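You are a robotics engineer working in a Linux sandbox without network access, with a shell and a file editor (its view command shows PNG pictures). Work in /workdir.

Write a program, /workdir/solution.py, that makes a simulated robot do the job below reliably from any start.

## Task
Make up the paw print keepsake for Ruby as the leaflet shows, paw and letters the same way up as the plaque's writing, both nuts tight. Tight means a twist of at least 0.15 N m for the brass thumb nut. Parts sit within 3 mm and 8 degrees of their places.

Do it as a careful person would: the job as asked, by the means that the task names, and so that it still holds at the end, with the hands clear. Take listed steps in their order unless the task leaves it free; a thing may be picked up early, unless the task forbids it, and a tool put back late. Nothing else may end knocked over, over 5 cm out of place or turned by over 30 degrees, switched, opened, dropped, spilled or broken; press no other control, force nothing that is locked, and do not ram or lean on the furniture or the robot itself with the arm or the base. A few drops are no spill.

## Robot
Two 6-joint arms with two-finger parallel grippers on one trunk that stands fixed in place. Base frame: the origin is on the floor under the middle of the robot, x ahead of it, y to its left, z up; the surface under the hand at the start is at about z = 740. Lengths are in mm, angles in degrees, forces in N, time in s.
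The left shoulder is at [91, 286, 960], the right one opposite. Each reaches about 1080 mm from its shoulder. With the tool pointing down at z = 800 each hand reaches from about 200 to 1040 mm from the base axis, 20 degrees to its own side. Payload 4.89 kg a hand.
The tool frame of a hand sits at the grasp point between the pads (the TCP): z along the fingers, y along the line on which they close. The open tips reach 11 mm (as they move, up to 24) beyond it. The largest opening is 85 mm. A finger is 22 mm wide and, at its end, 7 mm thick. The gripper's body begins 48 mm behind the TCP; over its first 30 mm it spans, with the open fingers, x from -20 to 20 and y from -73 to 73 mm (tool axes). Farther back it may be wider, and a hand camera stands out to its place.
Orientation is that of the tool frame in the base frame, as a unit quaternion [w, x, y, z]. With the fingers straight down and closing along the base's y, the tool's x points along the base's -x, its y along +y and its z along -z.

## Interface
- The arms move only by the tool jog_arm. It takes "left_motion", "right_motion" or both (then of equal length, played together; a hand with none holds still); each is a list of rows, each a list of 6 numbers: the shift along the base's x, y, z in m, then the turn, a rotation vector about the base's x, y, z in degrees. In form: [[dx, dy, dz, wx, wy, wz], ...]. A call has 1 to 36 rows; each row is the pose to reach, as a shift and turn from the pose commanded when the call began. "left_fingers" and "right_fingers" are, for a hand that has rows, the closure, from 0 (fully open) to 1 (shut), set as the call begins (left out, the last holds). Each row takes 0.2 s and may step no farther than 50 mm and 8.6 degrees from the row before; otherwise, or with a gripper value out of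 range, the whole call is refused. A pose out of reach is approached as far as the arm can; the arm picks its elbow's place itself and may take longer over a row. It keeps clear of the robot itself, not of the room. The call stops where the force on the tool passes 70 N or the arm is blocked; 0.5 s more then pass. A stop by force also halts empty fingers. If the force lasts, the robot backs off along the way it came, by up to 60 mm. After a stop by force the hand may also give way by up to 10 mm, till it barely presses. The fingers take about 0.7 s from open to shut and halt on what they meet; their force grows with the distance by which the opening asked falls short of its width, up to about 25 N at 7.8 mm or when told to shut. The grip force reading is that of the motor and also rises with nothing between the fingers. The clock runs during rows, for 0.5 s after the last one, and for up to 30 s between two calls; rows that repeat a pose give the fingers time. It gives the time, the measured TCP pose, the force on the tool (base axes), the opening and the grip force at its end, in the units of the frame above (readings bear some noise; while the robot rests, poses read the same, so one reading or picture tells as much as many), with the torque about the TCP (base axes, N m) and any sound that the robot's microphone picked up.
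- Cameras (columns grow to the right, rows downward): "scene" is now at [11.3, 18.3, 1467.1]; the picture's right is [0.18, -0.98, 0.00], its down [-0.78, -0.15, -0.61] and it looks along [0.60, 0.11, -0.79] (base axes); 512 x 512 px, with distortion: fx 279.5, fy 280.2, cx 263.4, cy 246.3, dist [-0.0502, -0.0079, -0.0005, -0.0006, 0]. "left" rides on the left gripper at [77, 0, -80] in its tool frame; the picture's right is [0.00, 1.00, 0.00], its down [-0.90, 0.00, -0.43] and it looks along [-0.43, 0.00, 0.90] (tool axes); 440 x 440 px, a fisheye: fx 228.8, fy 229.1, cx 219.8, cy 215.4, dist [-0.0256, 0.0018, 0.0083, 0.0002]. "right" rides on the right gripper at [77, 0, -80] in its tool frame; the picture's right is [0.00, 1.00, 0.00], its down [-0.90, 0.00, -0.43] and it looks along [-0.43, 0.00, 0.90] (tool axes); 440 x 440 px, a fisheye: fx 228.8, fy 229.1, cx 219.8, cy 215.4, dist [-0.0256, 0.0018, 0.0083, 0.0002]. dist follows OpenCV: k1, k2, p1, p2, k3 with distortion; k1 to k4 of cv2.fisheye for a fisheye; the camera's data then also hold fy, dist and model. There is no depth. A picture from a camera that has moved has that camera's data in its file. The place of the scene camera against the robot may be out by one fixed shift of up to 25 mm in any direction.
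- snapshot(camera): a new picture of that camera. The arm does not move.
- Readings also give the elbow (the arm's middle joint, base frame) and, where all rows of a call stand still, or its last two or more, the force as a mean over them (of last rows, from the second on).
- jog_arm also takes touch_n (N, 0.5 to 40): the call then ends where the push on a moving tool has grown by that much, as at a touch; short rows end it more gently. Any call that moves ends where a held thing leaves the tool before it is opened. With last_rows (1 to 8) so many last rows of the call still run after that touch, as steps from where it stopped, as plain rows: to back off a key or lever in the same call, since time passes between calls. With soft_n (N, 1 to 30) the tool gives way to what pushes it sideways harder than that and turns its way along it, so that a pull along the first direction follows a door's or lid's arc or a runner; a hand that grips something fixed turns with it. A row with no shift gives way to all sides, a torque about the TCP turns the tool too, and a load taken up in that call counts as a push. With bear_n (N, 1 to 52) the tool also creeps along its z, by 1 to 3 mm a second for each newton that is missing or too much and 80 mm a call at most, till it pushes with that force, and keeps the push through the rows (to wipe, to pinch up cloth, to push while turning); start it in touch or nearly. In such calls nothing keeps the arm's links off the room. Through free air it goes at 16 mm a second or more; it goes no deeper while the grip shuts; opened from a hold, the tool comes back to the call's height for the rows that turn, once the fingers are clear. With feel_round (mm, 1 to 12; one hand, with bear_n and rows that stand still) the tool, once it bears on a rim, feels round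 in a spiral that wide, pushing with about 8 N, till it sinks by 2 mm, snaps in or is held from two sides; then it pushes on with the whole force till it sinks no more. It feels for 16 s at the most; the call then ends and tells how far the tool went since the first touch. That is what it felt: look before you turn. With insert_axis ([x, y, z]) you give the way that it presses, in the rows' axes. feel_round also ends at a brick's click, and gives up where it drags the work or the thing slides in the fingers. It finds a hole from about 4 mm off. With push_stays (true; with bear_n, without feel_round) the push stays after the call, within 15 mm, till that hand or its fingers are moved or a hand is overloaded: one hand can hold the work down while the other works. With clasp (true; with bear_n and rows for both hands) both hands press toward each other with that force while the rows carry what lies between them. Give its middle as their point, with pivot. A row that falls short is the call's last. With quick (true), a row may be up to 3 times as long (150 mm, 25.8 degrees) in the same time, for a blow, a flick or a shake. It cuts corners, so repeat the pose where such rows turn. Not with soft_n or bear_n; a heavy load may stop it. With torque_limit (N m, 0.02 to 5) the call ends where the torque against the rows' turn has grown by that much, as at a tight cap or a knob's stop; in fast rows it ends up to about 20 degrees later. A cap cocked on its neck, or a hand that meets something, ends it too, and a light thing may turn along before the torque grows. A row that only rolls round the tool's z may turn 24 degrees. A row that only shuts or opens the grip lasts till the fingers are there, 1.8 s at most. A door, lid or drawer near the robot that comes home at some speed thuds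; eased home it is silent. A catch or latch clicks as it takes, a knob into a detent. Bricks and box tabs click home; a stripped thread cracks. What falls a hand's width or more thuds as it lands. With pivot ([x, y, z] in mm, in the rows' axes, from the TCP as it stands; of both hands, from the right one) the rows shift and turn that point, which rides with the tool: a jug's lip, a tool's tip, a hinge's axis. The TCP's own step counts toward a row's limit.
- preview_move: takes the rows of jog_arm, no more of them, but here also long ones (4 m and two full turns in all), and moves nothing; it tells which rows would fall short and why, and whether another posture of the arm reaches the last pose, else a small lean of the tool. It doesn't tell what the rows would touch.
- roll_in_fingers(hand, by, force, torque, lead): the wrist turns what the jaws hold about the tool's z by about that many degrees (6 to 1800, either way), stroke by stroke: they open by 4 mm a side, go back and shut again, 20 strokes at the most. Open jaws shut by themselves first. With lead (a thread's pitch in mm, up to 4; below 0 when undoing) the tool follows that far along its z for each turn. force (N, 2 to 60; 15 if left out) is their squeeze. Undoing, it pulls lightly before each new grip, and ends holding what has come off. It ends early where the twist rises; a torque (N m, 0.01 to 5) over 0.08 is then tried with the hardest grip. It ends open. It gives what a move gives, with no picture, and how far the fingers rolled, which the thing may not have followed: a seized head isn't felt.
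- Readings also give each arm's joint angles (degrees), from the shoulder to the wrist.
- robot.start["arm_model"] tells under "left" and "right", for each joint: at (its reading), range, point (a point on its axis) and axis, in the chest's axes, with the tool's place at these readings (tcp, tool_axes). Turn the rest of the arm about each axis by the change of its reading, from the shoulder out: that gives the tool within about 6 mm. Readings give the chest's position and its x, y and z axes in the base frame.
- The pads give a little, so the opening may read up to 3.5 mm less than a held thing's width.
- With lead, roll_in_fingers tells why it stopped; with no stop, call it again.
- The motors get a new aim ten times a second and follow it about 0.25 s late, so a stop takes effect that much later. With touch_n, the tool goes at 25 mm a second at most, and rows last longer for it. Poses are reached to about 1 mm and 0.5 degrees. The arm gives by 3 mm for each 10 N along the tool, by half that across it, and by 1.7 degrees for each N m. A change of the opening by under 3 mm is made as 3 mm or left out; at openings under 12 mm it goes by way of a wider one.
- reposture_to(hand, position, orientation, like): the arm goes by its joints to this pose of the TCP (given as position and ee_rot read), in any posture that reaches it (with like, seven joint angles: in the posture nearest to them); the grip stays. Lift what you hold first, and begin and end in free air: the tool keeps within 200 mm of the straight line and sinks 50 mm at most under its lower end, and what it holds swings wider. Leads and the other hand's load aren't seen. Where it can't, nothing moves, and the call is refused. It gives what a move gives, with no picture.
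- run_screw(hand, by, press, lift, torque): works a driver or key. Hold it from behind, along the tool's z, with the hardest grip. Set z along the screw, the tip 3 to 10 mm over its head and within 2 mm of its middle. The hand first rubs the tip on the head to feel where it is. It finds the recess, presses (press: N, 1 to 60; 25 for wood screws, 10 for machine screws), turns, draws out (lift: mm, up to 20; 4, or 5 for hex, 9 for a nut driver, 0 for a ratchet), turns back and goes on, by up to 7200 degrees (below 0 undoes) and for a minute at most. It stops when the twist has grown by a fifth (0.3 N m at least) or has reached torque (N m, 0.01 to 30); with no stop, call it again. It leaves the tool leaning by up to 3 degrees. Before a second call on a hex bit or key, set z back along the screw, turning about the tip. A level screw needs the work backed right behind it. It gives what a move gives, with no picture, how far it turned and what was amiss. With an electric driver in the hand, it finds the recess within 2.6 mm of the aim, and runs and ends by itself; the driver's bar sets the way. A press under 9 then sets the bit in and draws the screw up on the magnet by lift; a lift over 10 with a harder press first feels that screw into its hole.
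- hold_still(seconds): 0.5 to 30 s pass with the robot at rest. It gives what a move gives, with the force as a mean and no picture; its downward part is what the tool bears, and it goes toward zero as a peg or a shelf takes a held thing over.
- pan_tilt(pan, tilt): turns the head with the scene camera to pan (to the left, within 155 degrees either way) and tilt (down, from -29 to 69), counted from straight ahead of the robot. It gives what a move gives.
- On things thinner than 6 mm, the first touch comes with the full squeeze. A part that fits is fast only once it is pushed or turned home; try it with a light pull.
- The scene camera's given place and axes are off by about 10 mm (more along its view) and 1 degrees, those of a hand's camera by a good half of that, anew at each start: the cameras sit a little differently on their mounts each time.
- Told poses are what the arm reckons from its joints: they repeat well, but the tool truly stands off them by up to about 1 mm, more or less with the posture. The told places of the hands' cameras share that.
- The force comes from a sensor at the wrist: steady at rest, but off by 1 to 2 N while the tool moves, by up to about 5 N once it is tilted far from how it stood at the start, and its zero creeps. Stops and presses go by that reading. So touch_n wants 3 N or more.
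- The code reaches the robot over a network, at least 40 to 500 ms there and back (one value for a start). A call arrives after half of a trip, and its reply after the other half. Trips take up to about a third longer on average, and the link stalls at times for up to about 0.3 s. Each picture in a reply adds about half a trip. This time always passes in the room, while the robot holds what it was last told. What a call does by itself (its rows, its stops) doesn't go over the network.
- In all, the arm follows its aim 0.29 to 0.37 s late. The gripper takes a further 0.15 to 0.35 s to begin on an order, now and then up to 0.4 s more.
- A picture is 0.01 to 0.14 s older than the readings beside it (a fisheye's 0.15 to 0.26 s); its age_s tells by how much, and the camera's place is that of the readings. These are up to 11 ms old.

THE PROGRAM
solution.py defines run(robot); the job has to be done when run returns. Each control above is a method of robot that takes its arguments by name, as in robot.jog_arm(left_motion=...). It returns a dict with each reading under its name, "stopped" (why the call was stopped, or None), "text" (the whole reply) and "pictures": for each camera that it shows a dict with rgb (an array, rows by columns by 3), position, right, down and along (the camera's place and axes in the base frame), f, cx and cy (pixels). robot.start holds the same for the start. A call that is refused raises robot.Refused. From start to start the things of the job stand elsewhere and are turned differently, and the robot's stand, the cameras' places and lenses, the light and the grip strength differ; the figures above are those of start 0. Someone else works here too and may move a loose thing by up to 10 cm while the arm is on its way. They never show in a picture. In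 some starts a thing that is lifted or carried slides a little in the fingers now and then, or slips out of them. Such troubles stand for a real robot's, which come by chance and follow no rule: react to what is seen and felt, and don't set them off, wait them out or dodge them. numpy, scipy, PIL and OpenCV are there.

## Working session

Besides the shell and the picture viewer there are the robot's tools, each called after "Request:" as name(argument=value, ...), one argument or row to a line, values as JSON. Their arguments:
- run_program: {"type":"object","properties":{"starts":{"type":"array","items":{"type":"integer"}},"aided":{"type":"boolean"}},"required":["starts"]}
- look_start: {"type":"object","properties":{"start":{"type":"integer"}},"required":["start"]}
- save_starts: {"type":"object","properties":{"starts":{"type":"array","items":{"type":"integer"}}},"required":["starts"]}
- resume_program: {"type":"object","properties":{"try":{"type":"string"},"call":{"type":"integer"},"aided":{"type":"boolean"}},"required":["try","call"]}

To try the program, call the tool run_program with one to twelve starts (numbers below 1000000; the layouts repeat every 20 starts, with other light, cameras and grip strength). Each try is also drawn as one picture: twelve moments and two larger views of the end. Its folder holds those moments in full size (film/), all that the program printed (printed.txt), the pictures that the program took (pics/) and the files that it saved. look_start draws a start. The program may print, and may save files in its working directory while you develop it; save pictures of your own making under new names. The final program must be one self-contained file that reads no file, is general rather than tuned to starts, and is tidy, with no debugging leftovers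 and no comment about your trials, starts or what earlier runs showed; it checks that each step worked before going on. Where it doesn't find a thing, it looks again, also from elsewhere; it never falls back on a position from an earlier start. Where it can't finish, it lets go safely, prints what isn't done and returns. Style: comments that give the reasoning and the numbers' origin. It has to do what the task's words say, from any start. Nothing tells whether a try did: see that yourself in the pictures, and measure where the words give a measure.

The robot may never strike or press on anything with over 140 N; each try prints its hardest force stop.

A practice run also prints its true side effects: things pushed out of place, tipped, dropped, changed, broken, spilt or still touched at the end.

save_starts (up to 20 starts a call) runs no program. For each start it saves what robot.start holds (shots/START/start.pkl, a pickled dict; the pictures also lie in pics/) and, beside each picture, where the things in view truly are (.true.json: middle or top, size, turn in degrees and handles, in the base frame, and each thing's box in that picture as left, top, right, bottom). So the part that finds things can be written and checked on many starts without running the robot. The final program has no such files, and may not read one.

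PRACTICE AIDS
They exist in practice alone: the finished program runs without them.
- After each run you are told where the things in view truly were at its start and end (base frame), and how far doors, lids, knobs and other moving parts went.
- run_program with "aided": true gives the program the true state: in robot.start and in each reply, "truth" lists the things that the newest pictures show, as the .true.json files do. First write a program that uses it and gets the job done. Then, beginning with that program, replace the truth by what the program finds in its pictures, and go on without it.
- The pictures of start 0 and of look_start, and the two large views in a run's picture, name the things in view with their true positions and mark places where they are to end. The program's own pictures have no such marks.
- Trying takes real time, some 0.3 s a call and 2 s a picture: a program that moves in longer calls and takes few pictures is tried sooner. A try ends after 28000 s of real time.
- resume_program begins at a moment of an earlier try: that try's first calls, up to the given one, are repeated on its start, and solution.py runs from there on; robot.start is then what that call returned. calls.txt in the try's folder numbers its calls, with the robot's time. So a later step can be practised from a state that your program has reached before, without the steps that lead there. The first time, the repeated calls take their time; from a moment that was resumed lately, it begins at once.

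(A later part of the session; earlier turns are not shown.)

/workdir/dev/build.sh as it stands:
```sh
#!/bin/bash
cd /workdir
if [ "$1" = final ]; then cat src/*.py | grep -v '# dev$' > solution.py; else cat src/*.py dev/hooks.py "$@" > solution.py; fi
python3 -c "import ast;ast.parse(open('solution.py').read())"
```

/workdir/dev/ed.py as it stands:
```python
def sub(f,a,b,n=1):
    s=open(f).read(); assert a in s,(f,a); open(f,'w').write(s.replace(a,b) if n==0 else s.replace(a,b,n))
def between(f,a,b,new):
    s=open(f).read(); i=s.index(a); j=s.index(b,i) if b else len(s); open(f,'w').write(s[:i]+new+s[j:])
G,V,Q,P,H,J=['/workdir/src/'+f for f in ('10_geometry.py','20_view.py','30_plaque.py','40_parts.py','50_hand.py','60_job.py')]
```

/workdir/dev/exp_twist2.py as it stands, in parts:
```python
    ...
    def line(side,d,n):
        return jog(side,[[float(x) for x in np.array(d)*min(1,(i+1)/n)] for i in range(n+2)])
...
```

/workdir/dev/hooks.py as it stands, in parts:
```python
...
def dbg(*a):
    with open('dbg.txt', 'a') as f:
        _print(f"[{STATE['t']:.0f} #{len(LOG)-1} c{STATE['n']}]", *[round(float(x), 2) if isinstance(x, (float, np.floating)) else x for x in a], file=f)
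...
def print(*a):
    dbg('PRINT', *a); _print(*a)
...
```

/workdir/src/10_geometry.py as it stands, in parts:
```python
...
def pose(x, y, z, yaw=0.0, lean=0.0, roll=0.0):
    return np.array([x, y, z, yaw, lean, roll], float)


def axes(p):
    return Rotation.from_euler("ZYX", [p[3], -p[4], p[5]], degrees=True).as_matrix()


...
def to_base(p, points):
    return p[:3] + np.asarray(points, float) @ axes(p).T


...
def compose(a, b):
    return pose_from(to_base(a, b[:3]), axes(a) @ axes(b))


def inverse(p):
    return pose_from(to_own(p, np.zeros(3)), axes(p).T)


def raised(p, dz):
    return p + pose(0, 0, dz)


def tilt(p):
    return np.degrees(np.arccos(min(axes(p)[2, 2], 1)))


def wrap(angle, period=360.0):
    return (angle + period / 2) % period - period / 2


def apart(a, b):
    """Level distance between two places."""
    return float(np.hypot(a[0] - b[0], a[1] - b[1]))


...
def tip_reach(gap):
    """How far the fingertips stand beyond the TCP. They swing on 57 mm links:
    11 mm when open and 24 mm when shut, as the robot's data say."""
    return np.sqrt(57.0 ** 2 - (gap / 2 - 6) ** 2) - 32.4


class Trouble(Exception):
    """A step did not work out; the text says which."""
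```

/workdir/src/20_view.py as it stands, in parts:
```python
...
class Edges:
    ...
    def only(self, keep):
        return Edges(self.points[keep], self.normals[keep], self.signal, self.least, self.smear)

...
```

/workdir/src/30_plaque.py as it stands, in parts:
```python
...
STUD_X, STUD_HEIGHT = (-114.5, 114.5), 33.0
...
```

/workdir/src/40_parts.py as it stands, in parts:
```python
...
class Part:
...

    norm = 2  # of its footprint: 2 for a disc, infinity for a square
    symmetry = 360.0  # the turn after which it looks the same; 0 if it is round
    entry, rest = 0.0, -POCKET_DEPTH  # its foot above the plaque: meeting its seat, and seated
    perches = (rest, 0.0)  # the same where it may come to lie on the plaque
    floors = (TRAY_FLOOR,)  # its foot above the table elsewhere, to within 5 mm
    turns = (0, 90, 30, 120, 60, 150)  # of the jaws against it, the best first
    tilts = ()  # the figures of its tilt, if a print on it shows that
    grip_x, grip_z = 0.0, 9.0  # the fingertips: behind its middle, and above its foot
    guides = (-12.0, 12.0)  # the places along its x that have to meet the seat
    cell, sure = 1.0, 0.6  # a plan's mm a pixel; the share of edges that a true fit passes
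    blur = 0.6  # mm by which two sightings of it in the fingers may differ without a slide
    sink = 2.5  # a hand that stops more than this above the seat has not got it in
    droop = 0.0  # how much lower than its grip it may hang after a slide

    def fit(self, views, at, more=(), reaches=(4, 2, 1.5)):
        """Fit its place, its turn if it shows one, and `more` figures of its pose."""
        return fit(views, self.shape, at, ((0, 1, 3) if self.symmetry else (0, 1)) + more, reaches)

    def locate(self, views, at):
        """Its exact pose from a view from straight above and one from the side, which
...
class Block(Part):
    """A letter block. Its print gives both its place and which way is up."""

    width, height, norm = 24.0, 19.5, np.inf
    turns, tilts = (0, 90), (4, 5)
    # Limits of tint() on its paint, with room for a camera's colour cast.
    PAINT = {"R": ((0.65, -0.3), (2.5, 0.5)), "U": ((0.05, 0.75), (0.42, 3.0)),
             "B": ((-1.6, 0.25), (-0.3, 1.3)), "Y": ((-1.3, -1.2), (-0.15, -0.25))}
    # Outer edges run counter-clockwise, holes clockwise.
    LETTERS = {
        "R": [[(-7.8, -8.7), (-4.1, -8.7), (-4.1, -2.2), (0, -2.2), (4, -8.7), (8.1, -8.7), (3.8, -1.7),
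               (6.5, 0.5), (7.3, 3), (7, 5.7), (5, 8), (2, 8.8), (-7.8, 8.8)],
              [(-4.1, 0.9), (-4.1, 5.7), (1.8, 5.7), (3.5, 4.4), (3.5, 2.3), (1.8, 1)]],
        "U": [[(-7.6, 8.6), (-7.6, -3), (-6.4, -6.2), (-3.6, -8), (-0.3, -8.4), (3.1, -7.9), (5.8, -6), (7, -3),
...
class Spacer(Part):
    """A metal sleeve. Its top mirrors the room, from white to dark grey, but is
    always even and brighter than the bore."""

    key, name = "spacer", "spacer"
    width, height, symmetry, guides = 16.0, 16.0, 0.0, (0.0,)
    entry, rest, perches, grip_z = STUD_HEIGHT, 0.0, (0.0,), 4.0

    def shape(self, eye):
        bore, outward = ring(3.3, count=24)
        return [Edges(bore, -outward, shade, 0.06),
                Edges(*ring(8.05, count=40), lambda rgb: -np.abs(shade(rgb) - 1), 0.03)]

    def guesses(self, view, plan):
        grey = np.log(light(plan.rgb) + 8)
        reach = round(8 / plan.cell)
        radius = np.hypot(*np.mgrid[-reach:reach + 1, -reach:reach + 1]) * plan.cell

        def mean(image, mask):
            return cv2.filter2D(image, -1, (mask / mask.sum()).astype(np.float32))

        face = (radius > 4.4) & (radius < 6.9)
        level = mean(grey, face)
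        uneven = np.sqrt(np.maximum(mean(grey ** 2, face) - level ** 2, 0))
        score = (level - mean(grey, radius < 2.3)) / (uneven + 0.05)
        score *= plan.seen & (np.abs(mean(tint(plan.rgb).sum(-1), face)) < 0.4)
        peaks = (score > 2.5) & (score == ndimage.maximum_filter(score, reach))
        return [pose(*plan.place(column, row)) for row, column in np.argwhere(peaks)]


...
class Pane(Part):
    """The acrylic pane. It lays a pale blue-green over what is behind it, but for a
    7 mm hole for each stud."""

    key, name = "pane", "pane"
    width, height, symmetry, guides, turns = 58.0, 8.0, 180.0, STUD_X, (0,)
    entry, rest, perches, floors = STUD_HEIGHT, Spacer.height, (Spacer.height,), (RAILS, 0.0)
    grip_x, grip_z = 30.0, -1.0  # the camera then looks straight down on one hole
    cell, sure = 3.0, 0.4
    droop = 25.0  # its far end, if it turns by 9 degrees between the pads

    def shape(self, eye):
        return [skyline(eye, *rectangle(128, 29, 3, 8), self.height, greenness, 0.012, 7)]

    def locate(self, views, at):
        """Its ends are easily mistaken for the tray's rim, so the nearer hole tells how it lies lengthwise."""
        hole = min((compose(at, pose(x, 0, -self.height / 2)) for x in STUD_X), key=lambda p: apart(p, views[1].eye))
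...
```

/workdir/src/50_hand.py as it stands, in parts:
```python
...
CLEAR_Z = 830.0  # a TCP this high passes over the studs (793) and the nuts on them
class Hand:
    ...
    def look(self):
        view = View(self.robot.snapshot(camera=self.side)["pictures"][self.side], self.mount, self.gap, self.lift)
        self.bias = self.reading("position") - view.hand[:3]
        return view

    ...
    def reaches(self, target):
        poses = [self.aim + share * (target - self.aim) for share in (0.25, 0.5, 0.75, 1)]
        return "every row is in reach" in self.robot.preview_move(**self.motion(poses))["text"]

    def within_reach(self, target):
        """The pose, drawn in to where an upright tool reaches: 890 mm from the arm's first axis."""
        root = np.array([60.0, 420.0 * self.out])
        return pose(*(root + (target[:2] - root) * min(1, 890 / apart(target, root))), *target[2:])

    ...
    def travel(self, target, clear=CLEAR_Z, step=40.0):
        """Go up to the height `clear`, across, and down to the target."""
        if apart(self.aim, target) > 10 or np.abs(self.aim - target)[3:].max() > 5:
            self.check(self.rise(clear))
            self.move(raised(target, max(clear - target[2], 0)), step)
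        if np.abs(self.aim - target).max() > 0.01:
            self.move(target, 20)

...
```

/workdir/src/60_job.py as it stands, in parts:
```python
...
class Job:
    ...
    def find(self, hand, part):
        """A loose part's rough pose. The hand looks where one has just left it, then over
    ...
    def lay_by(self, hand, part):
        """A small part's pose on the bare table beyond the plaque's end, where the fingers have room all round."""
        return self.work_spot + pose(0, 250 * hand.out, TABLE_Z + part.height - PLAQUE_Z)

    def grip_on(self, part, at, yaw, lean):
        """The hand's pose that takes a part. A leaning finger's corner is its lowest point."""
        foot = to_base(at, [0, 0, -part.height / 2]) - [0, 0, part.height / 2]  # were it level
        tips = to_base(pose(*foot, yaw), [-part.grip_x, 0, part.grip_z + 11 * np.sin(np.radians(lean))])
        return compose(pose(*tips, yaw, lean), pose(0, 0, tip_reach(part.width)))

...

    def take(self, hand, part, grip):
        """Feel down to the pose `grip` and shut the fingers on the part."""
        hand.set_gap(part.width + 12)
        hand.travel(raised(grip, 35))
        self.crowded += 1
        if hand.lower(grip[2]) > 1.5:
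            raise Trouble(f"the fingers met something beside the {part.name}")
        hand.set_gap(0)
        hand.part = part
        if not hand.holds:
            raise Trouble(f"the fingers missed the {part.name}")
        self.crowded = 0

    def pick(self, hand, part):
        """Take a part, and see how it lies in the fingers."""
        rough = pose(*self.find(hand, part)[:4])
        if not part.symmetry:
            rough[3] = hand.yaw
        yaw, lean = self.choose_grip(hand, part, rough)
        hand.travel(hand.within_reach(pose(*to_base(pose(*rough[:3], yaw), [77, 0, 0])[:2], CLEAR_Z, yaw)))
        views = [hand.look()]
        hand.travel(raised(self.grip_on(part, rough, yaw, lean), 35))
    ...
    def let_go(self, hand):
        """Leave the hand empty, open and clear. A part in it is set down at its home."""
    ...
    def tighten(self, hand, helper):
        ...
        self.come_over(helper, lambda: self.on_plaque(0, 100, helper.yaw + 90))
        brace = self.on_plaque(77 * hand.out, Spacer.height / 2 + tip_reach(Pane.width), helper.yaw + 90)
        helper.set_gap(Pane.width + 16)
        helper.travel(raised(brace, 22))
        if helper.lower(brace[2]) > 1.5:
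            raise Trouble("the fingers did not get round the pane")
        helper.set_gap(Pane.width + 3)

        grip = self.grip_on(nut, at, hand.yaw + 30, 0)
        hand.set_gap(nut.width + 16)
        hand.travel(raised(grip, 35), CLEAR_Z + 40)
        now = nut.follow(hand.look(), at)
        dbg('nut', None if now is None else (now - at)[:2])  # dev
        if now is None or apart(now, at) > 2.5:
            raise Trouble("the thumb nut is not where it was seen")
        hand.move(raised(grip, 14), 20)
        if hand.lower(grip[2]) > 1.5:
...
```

```bash
cd /workdir; for s in 231 243; do echo == $s; grep -E "PRINT|nut|STOP|gripped|gauge|lowered|felt|screw" runs/036_start$s/dbg.txt | awk '/INJECTED 8/{f=1} f' | cut -c1-200 | head -22; done
```

```text
== 231
[1283 #174 c747] PRINT Try 1 of 12: INJECTED 8.
[1289 #175 c751] find nut [array([780.17, -86.46, 756.  ,   0.  ]), array([ 842.97, -115.91,  756.  ,    0.  ])]
[1295 #177 c757] located nut [778.28 -87.33 760.03  90.     0.     0.  ] 0.72 90.0 0
[1305 #177 c761] PRINT Try 2 of 12: the fingers missed the thumb nut.
[1313 #178 c766] find nut [array([ 841.12, -116.1 ,  756.  ,    0.  ]), array([778.8 , -86.15, 756.  ,   0.  ])]
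[1321 #180 c772] located nut [779.87 -86.64 755.84  90.     0.     0.  ] 0.67 0.0 0
[1330 #181 c777] gripped [  1.05   1.28 -90.25] 0.49 [  0.61   0.82 -15.17  -0.    -0.     0.  ] 26.8
[1336 #182 c780] follow nut 0.4
[1343 #183 c785] gauge -0.15 [ 0.51 -0.5  -0.    0.    0.    0.  ] 0.44
[1345 #184 c787] follow nut 0.44
[1351 #184 c791] lowered [ 0.45  0.41  3.51  0.12 -0.24 -0.09] [0.1, 0.4, 0.8]
[1365 #184 c792] STOP jog_arm stopped in row 3 (right hand): it sank and bears again, or is held from two sides; the commanded pose is now the measured one
[1365 #184 c792] felt [ 0.85  0.31 -4.79 -0.04 -0.24 -0.09] [-0.4, -0.7, 1.2]
[1421 #184 c794] screw 900 0.1 [  -1.5    -1.7     2.3  -180.25    0.63    0.35] 900.0 40.8 None
[1483 #184 c797] screw 900 0.1 [  -2.2     1.6     1.6  -180.16    0.65    0.03] 900.0 41.6 None
[1514 #184 c800] STOP roll_in_fingers the grip shut on nothing
[1514 #184 c800] screw 900 0.1 [  2.     0.     2.4  -20.22   0.34   0.03] 200.0 28.4 the grip shut on nothing
[1519 #184 c803] STOP roll_in_fingers the jaws are shut, and hold nothing
[1519 #184 c803] screw 900 0.1 [0.9  0.   2.1  0.   0.08 0.08] 0.0 28.4 the jaws are shut, and hold nothing
[1519 #184 c803] PRINT Try 3 of 12: the thumb nut does not draw tight.
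[1528 #185 c808] find nut [array([ 842.61, -116.65,  756.  ,    0.  ])]
[1534 #187 c814] located nut [ 840.96 -115.88  755.61   90.      0.      0.  ] 0.62 90.0 0
== 243
[1359 #170 c751] PRINT Try 1 of 12: INJECTED 8.
[1365 #171 c755] find nut [array([ 790.68, -148.36,  756.  ,    0.  ]), array([ 854.39, -175.42,  756.  ,    0.  ])]
[1372 #173 c761] located nut [ 790.21 -148.49  758.79   90.      0.      0.  ] 0.75 90.0 0
[1381 #173 c765] PRINT Try 2 of 12: the fingers missed the thumb nut.
[1389 #174 c770] find nut [array([ 790.35, -147.26,  756.  ,    0.  ]), array([ 853.35, -175.18,  756.  ,    0.  ])]
[1398 #176 c776] located nut [ 791.43 -148.1   755.87   90.      0.      0.  ] 0.62 0.0 0
[1407 #176 c780] PRINT Try 3 of 12: the fingers met something beside the thumb nut.
[1417 #177 c785] find nut [array([ 789.26, -147.03,  756.  ,    0.  ]), array([ 854.28, -174.54,  756.  ,    0.  ])]
[1424 #179 c791] located nut [ 853.4  -174.35  755.66   90.      0.      0.  ] 0.45 120.0 0
[1434 #180 c796] gripped [-0.27 -0.45 29.7 ] 0.85 [  0.08   0.25 -15.17   0.    -0.     0.  ] 27.0
[1442 #181 c799] follow nut 0.96
[1449 #182 c804] gauge -0.22 [ 0.09 -0.14  0.   -0.    0.    0.  ] 1.0
[1451 #183 c806] follow nut 0.89
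[1457 #183 c810] lowered [ 0.28  0.24  3.34  0.12 -0.    0.32] [-0.6, 0.5, 1.6]
[1475 #183 c811] felt [-3.12  0.54 -0.36 -1.18 -0.17  0.32] [0.9, -3.0, 7.1]
[1530 #183 c813] screw 900 0.1 [   0.4     0.     -1.6  -179.19    0.16    0.  ] 900.0 40.7 None
[1593 #183 c816] screw 900 0.1 [   1.9     0.     -2.2  -180.     -0.48   -0.33] 900.0 40.3 None
[1629 #183 c819] screw 900 0.1 [  -0.2     0.6    -1.1  -133.38   -0.15   -0.45] 326.0 39.9 the twist at the wrist rose to the torque asked for
[1638 #184 c823] follow nut 0.98
[1638 #184 c823] seated nut [-0.48 -0.3   0.   -0.   -0.    0.  ]
[1644 #185 c826] find nut [array([ 789.21, -147.02,  756.  ,    0.  ])]
[1651 #187 c832] located nut [ 789.29 -147.98  758.37   90.      0.      0.  ] 0.75 90.0 0
```

```bash
cd /workdir; python3 - <<'E'
exec(open('dev/ed.py').read())
sub(P,'''    grip_x, grip_z = 0.0, 9.0  # the fingertips: behind its middle, and above its foot
''','''    asides = (0.0,)  # how far behind its middle the fingers may take it, the best first
    grip_z = 9.0  # the fingertips above its foot
''')
sub(P,'''    turns, tilts = (0, 90), (4, 5)
''','''    turns, asides, tilts = (0, 90), (0.0, 10.0, -10.0), (4, 5)
''')
sub(P,'''    entry, rest, perches, grip_z = STUD_HEIGHT, 0.0, (0.0,), 4.0
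''','''    entry, rest, perches, grip_z = STUD_HEIGHT, 0.0, (0.0,), 4.0
    sure = 0.72  # the hole of an R or a paw's toe fits about half of its edges
''')
sub(P,'''    grip_x, grip_z = 30.0, -1.0  # the camera then looks straight down on one hole
''','''    asides, grip_z = (30.0, 5.0, -20.0), -1.0  # with the first, the camera looks straight down on one hole
''')
between(J,'    def grip_on(','    def take(','''    def grip_on(self, part, at, yaw, lean=0.0, aside=0.0):
        """The hand's pose that takes a part. A leaning finger's corner is its lowest point."""
        foot = to_base(at, [0, 0, -part.height / 2]) - [0, 0, part.height / 2]  # were it level
        tips = to_base(pose(*foot, yaw), [-aside, 0, part.grip_z + 11 * np.sin(np.radians(lean))])
        return compose(pose(*tips, yaw, lean), pose(0, 0, tip_reach(part.width)))

    def choose_grip(self, hand, part, at):
        """A yaw, a lean and an aside with which the hand reaches the part. On a tilted part
        the jaws close along a level line. Where they found no room, they try the next way."""
        turns = sorted(part.turns, key=lambda turn: round(5 * abs(axes(compose(at, pose(0, 0, 0, turn)))[2, 1])))
        ways = [(yaw, aside) for aside, turn in np.roll(list(product(part.asides, turns)), -self.crowded, 0)
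                for yaw in sorted(wrap(at[3] + turn + np.array([0, 180])), key=lambda yaw: abs(yaw - hand.yaw))]
        # With room to spare if can be, so that the arm is not at full stretch.
        for spare, lean, (yaw, aside) in product((8, 0), (0, 12, 24), ways):
            if abs(yaw) < 135 and hand.reaches(self.grip_on(part, at, yaw, lean, aside) + pose(spare, 0, 45)):
                return yaw, lean, aside
        raise Trouble(f"the {part.name} is out of reach")

''')
print(open(J).read()[open(J).read().index('    def pick('):][:2600])
E
```

```text
    def pick(self, hand, part):
        """Take a part, and see how it lies in the fingers."""
        rough = pose(*self.find(hand, part)[:4])
        if not part.symmetry:
            rough[3] = hand.yaw
        yaw, lean = self.choose_grip(hand, part, rough)
        hand.travel(hand.within_reach(pose(*to_base(pose(*rough[:3], yaw), [77, 0, 0])[:2], CLEAR_Z, yaw)))
        views = [hand.look()]
        hand.travel(raised(self.grip_on(part, rough, yaw, lean), 35))
        at, share = part.locate(views + [hand.look()], rough)
        dbg('located', part.key, at, share, yaw, lean)  # dev
        if share < 0.7 * part.sure:
            raise Trouble(f"the {part.name} is not where it was seen")
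        yaw, lean = self.choose_grip(hand, part, at) if tilt(at) > 5 else (yaw + wrap(at[3] - rough[3]), lean)
        grip = self.grip_on(part, at, yaw, lean)
        self.take(hand, part, grip)
        level = pose(*to_base(at, [0, 0, -part.height / 2]), at[3]) + pose(0, 0, part.height / 2)
        hand.held = compose(inverse(grip), level if part.symmetry else pose(*level[:3], yaw))
        self.home = at if isinstance(part, Pane) else self.lay_by(hand, part)
        if abs(compose(self.home, inverse(hand.held))[3]) > 135:
            self.home[3] += 180
        # Between its neighbours on the plaque there is room for the fingers one way only.
        if tilt(at) > 5 or abs(wrap(hand.held[3], 180)) > 10 or lean and not isinstance(part, Pane):
            raise Trouble(f"the {part.name} lay badly and has to be set down for a new grip")
        view = hand.look()
        at, share = part.fit([view], compose(view.hand, hand.held))
        dbg('gripped', (at - level)[[0, 1, 3]], share, compose(inverse(view.hand), at), hand.gap)  # dev
        if share < 0.6 * part.sure:
            raise Trouble(f"the {part.name} does not show in the fingers")
        hand.held = compose(inverse(view.hand), at)

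    def let_go(self, hand):
        """Leave the hand empty, open and clear. A part in it is set down at its home."""
        if hand.holds:
            back, high = compose(self.home, inverse(hand.held)), self.carrying(hand)
            with suppress(Trouble):  # even then it is set down, not dropped
                hand.travel(raised(back, high - back[2]), high, 25)
            if hand.holds:
                hand.lower(back[2] - 1)
        if hand.part is not None:
            hand.part, self.left_at = None, hand.aim[:3]
        if hand.gap < 70:
            hand.set_gap(hand.gap + 12)
        hand.rise(CLEAR_Z)

    # -- Seating a part ---------------------------------------
```

```bash
cd /workdir; python3 - <<'E'
exec(open('dev/ed.py').read())
between(J,'    def pick(','    def let_go(','''    def pick(self, hand, part):
        """Take a part, and see how it lies in the fingers."""
        rough = pose(*self.find(hand, part)[:4])
        if not part.symmetry:
            rough[3] = hand.yaw
        yaw, lean, aside = self.choose_grip(hand, part, rough)
        hand.travel(hand.within_reach(pose(*to_base(pose(*rough[:3], yaw), [77, 0, 0])[:2], CLEAR_Z, yaw)))
        views = [hand.look()]
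        hand.travel(raised(self.grip_on(part, rough, yaw, lean, aside), 35))
        at, share = part.locate(views + [hand.look()], rough)
        dbg('located', part.key, at, share, yaw, lean, aside)  # dev
        if share < 0.7 * part.sure:
            raise Trouble(f"the {part.name} is not where it was seen")
        yaw += wrap(at[3] - rough[3])
        if tilt(at) > 5:
            yaw, lean, aside = self.choose_grip(hand, part, at)
        grip = self.grip_on(part, at, yaw, lean, aside)
        self.take(hand, part, grip)
        level = pose(*to_base(at, [0, 0, -part.height / 2]), at[3]) + pose(0, 0, part.height / 2)
        hand.held = compose(inverse(grip), level if part.symmetry else pose(*level[:3], yaw))
        self.home = at if isinstance(part, Pane) else self.lay_by(hand, part)
        if abs(compose(self.home, inverse(hand.held))[3]) > 135:
            self.home[3] += 180
        # Between its neighbours on the plaque there is room for the fingers one way only.
        # A nut does not show its tilt, so after a trouble it is taken from the bare table.
        awkward = tilt(at) > 5 or abs(wrap(hand.held[3], 180)) > 10 or lean or aside
        doubtful = isinstance(part, Nut) and self.attempt > 0 and apart(at, self.home) > 20
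        if doubtful or awkward and not isinstance(part, Pane):
            raise Trouble(f"the {part.name} has to be set down for a better grip")
        view = hand.look()
        at, share = part.fit([view], compose(view.hand, hand.held))
        dbg('gripped', (at - level)[[0, 1, 3]], share, compose(inverse(view.hand), at), hand.gap)  # dev
        if share < 0.6 * part.sure:
            raise Trouble(f"the {part.name} does not show in the fingers")
        hand.held = compose(inverse(view.hand), at)

''')
sub(J,"self.grip_on(nut, at, hand.yaw + 30, 0)","self.grip_on(nut, at, hand.yaw + 30)")
E
grep -n grip_x src/*.py; dev/build.sh
```

```text
(no output)
```

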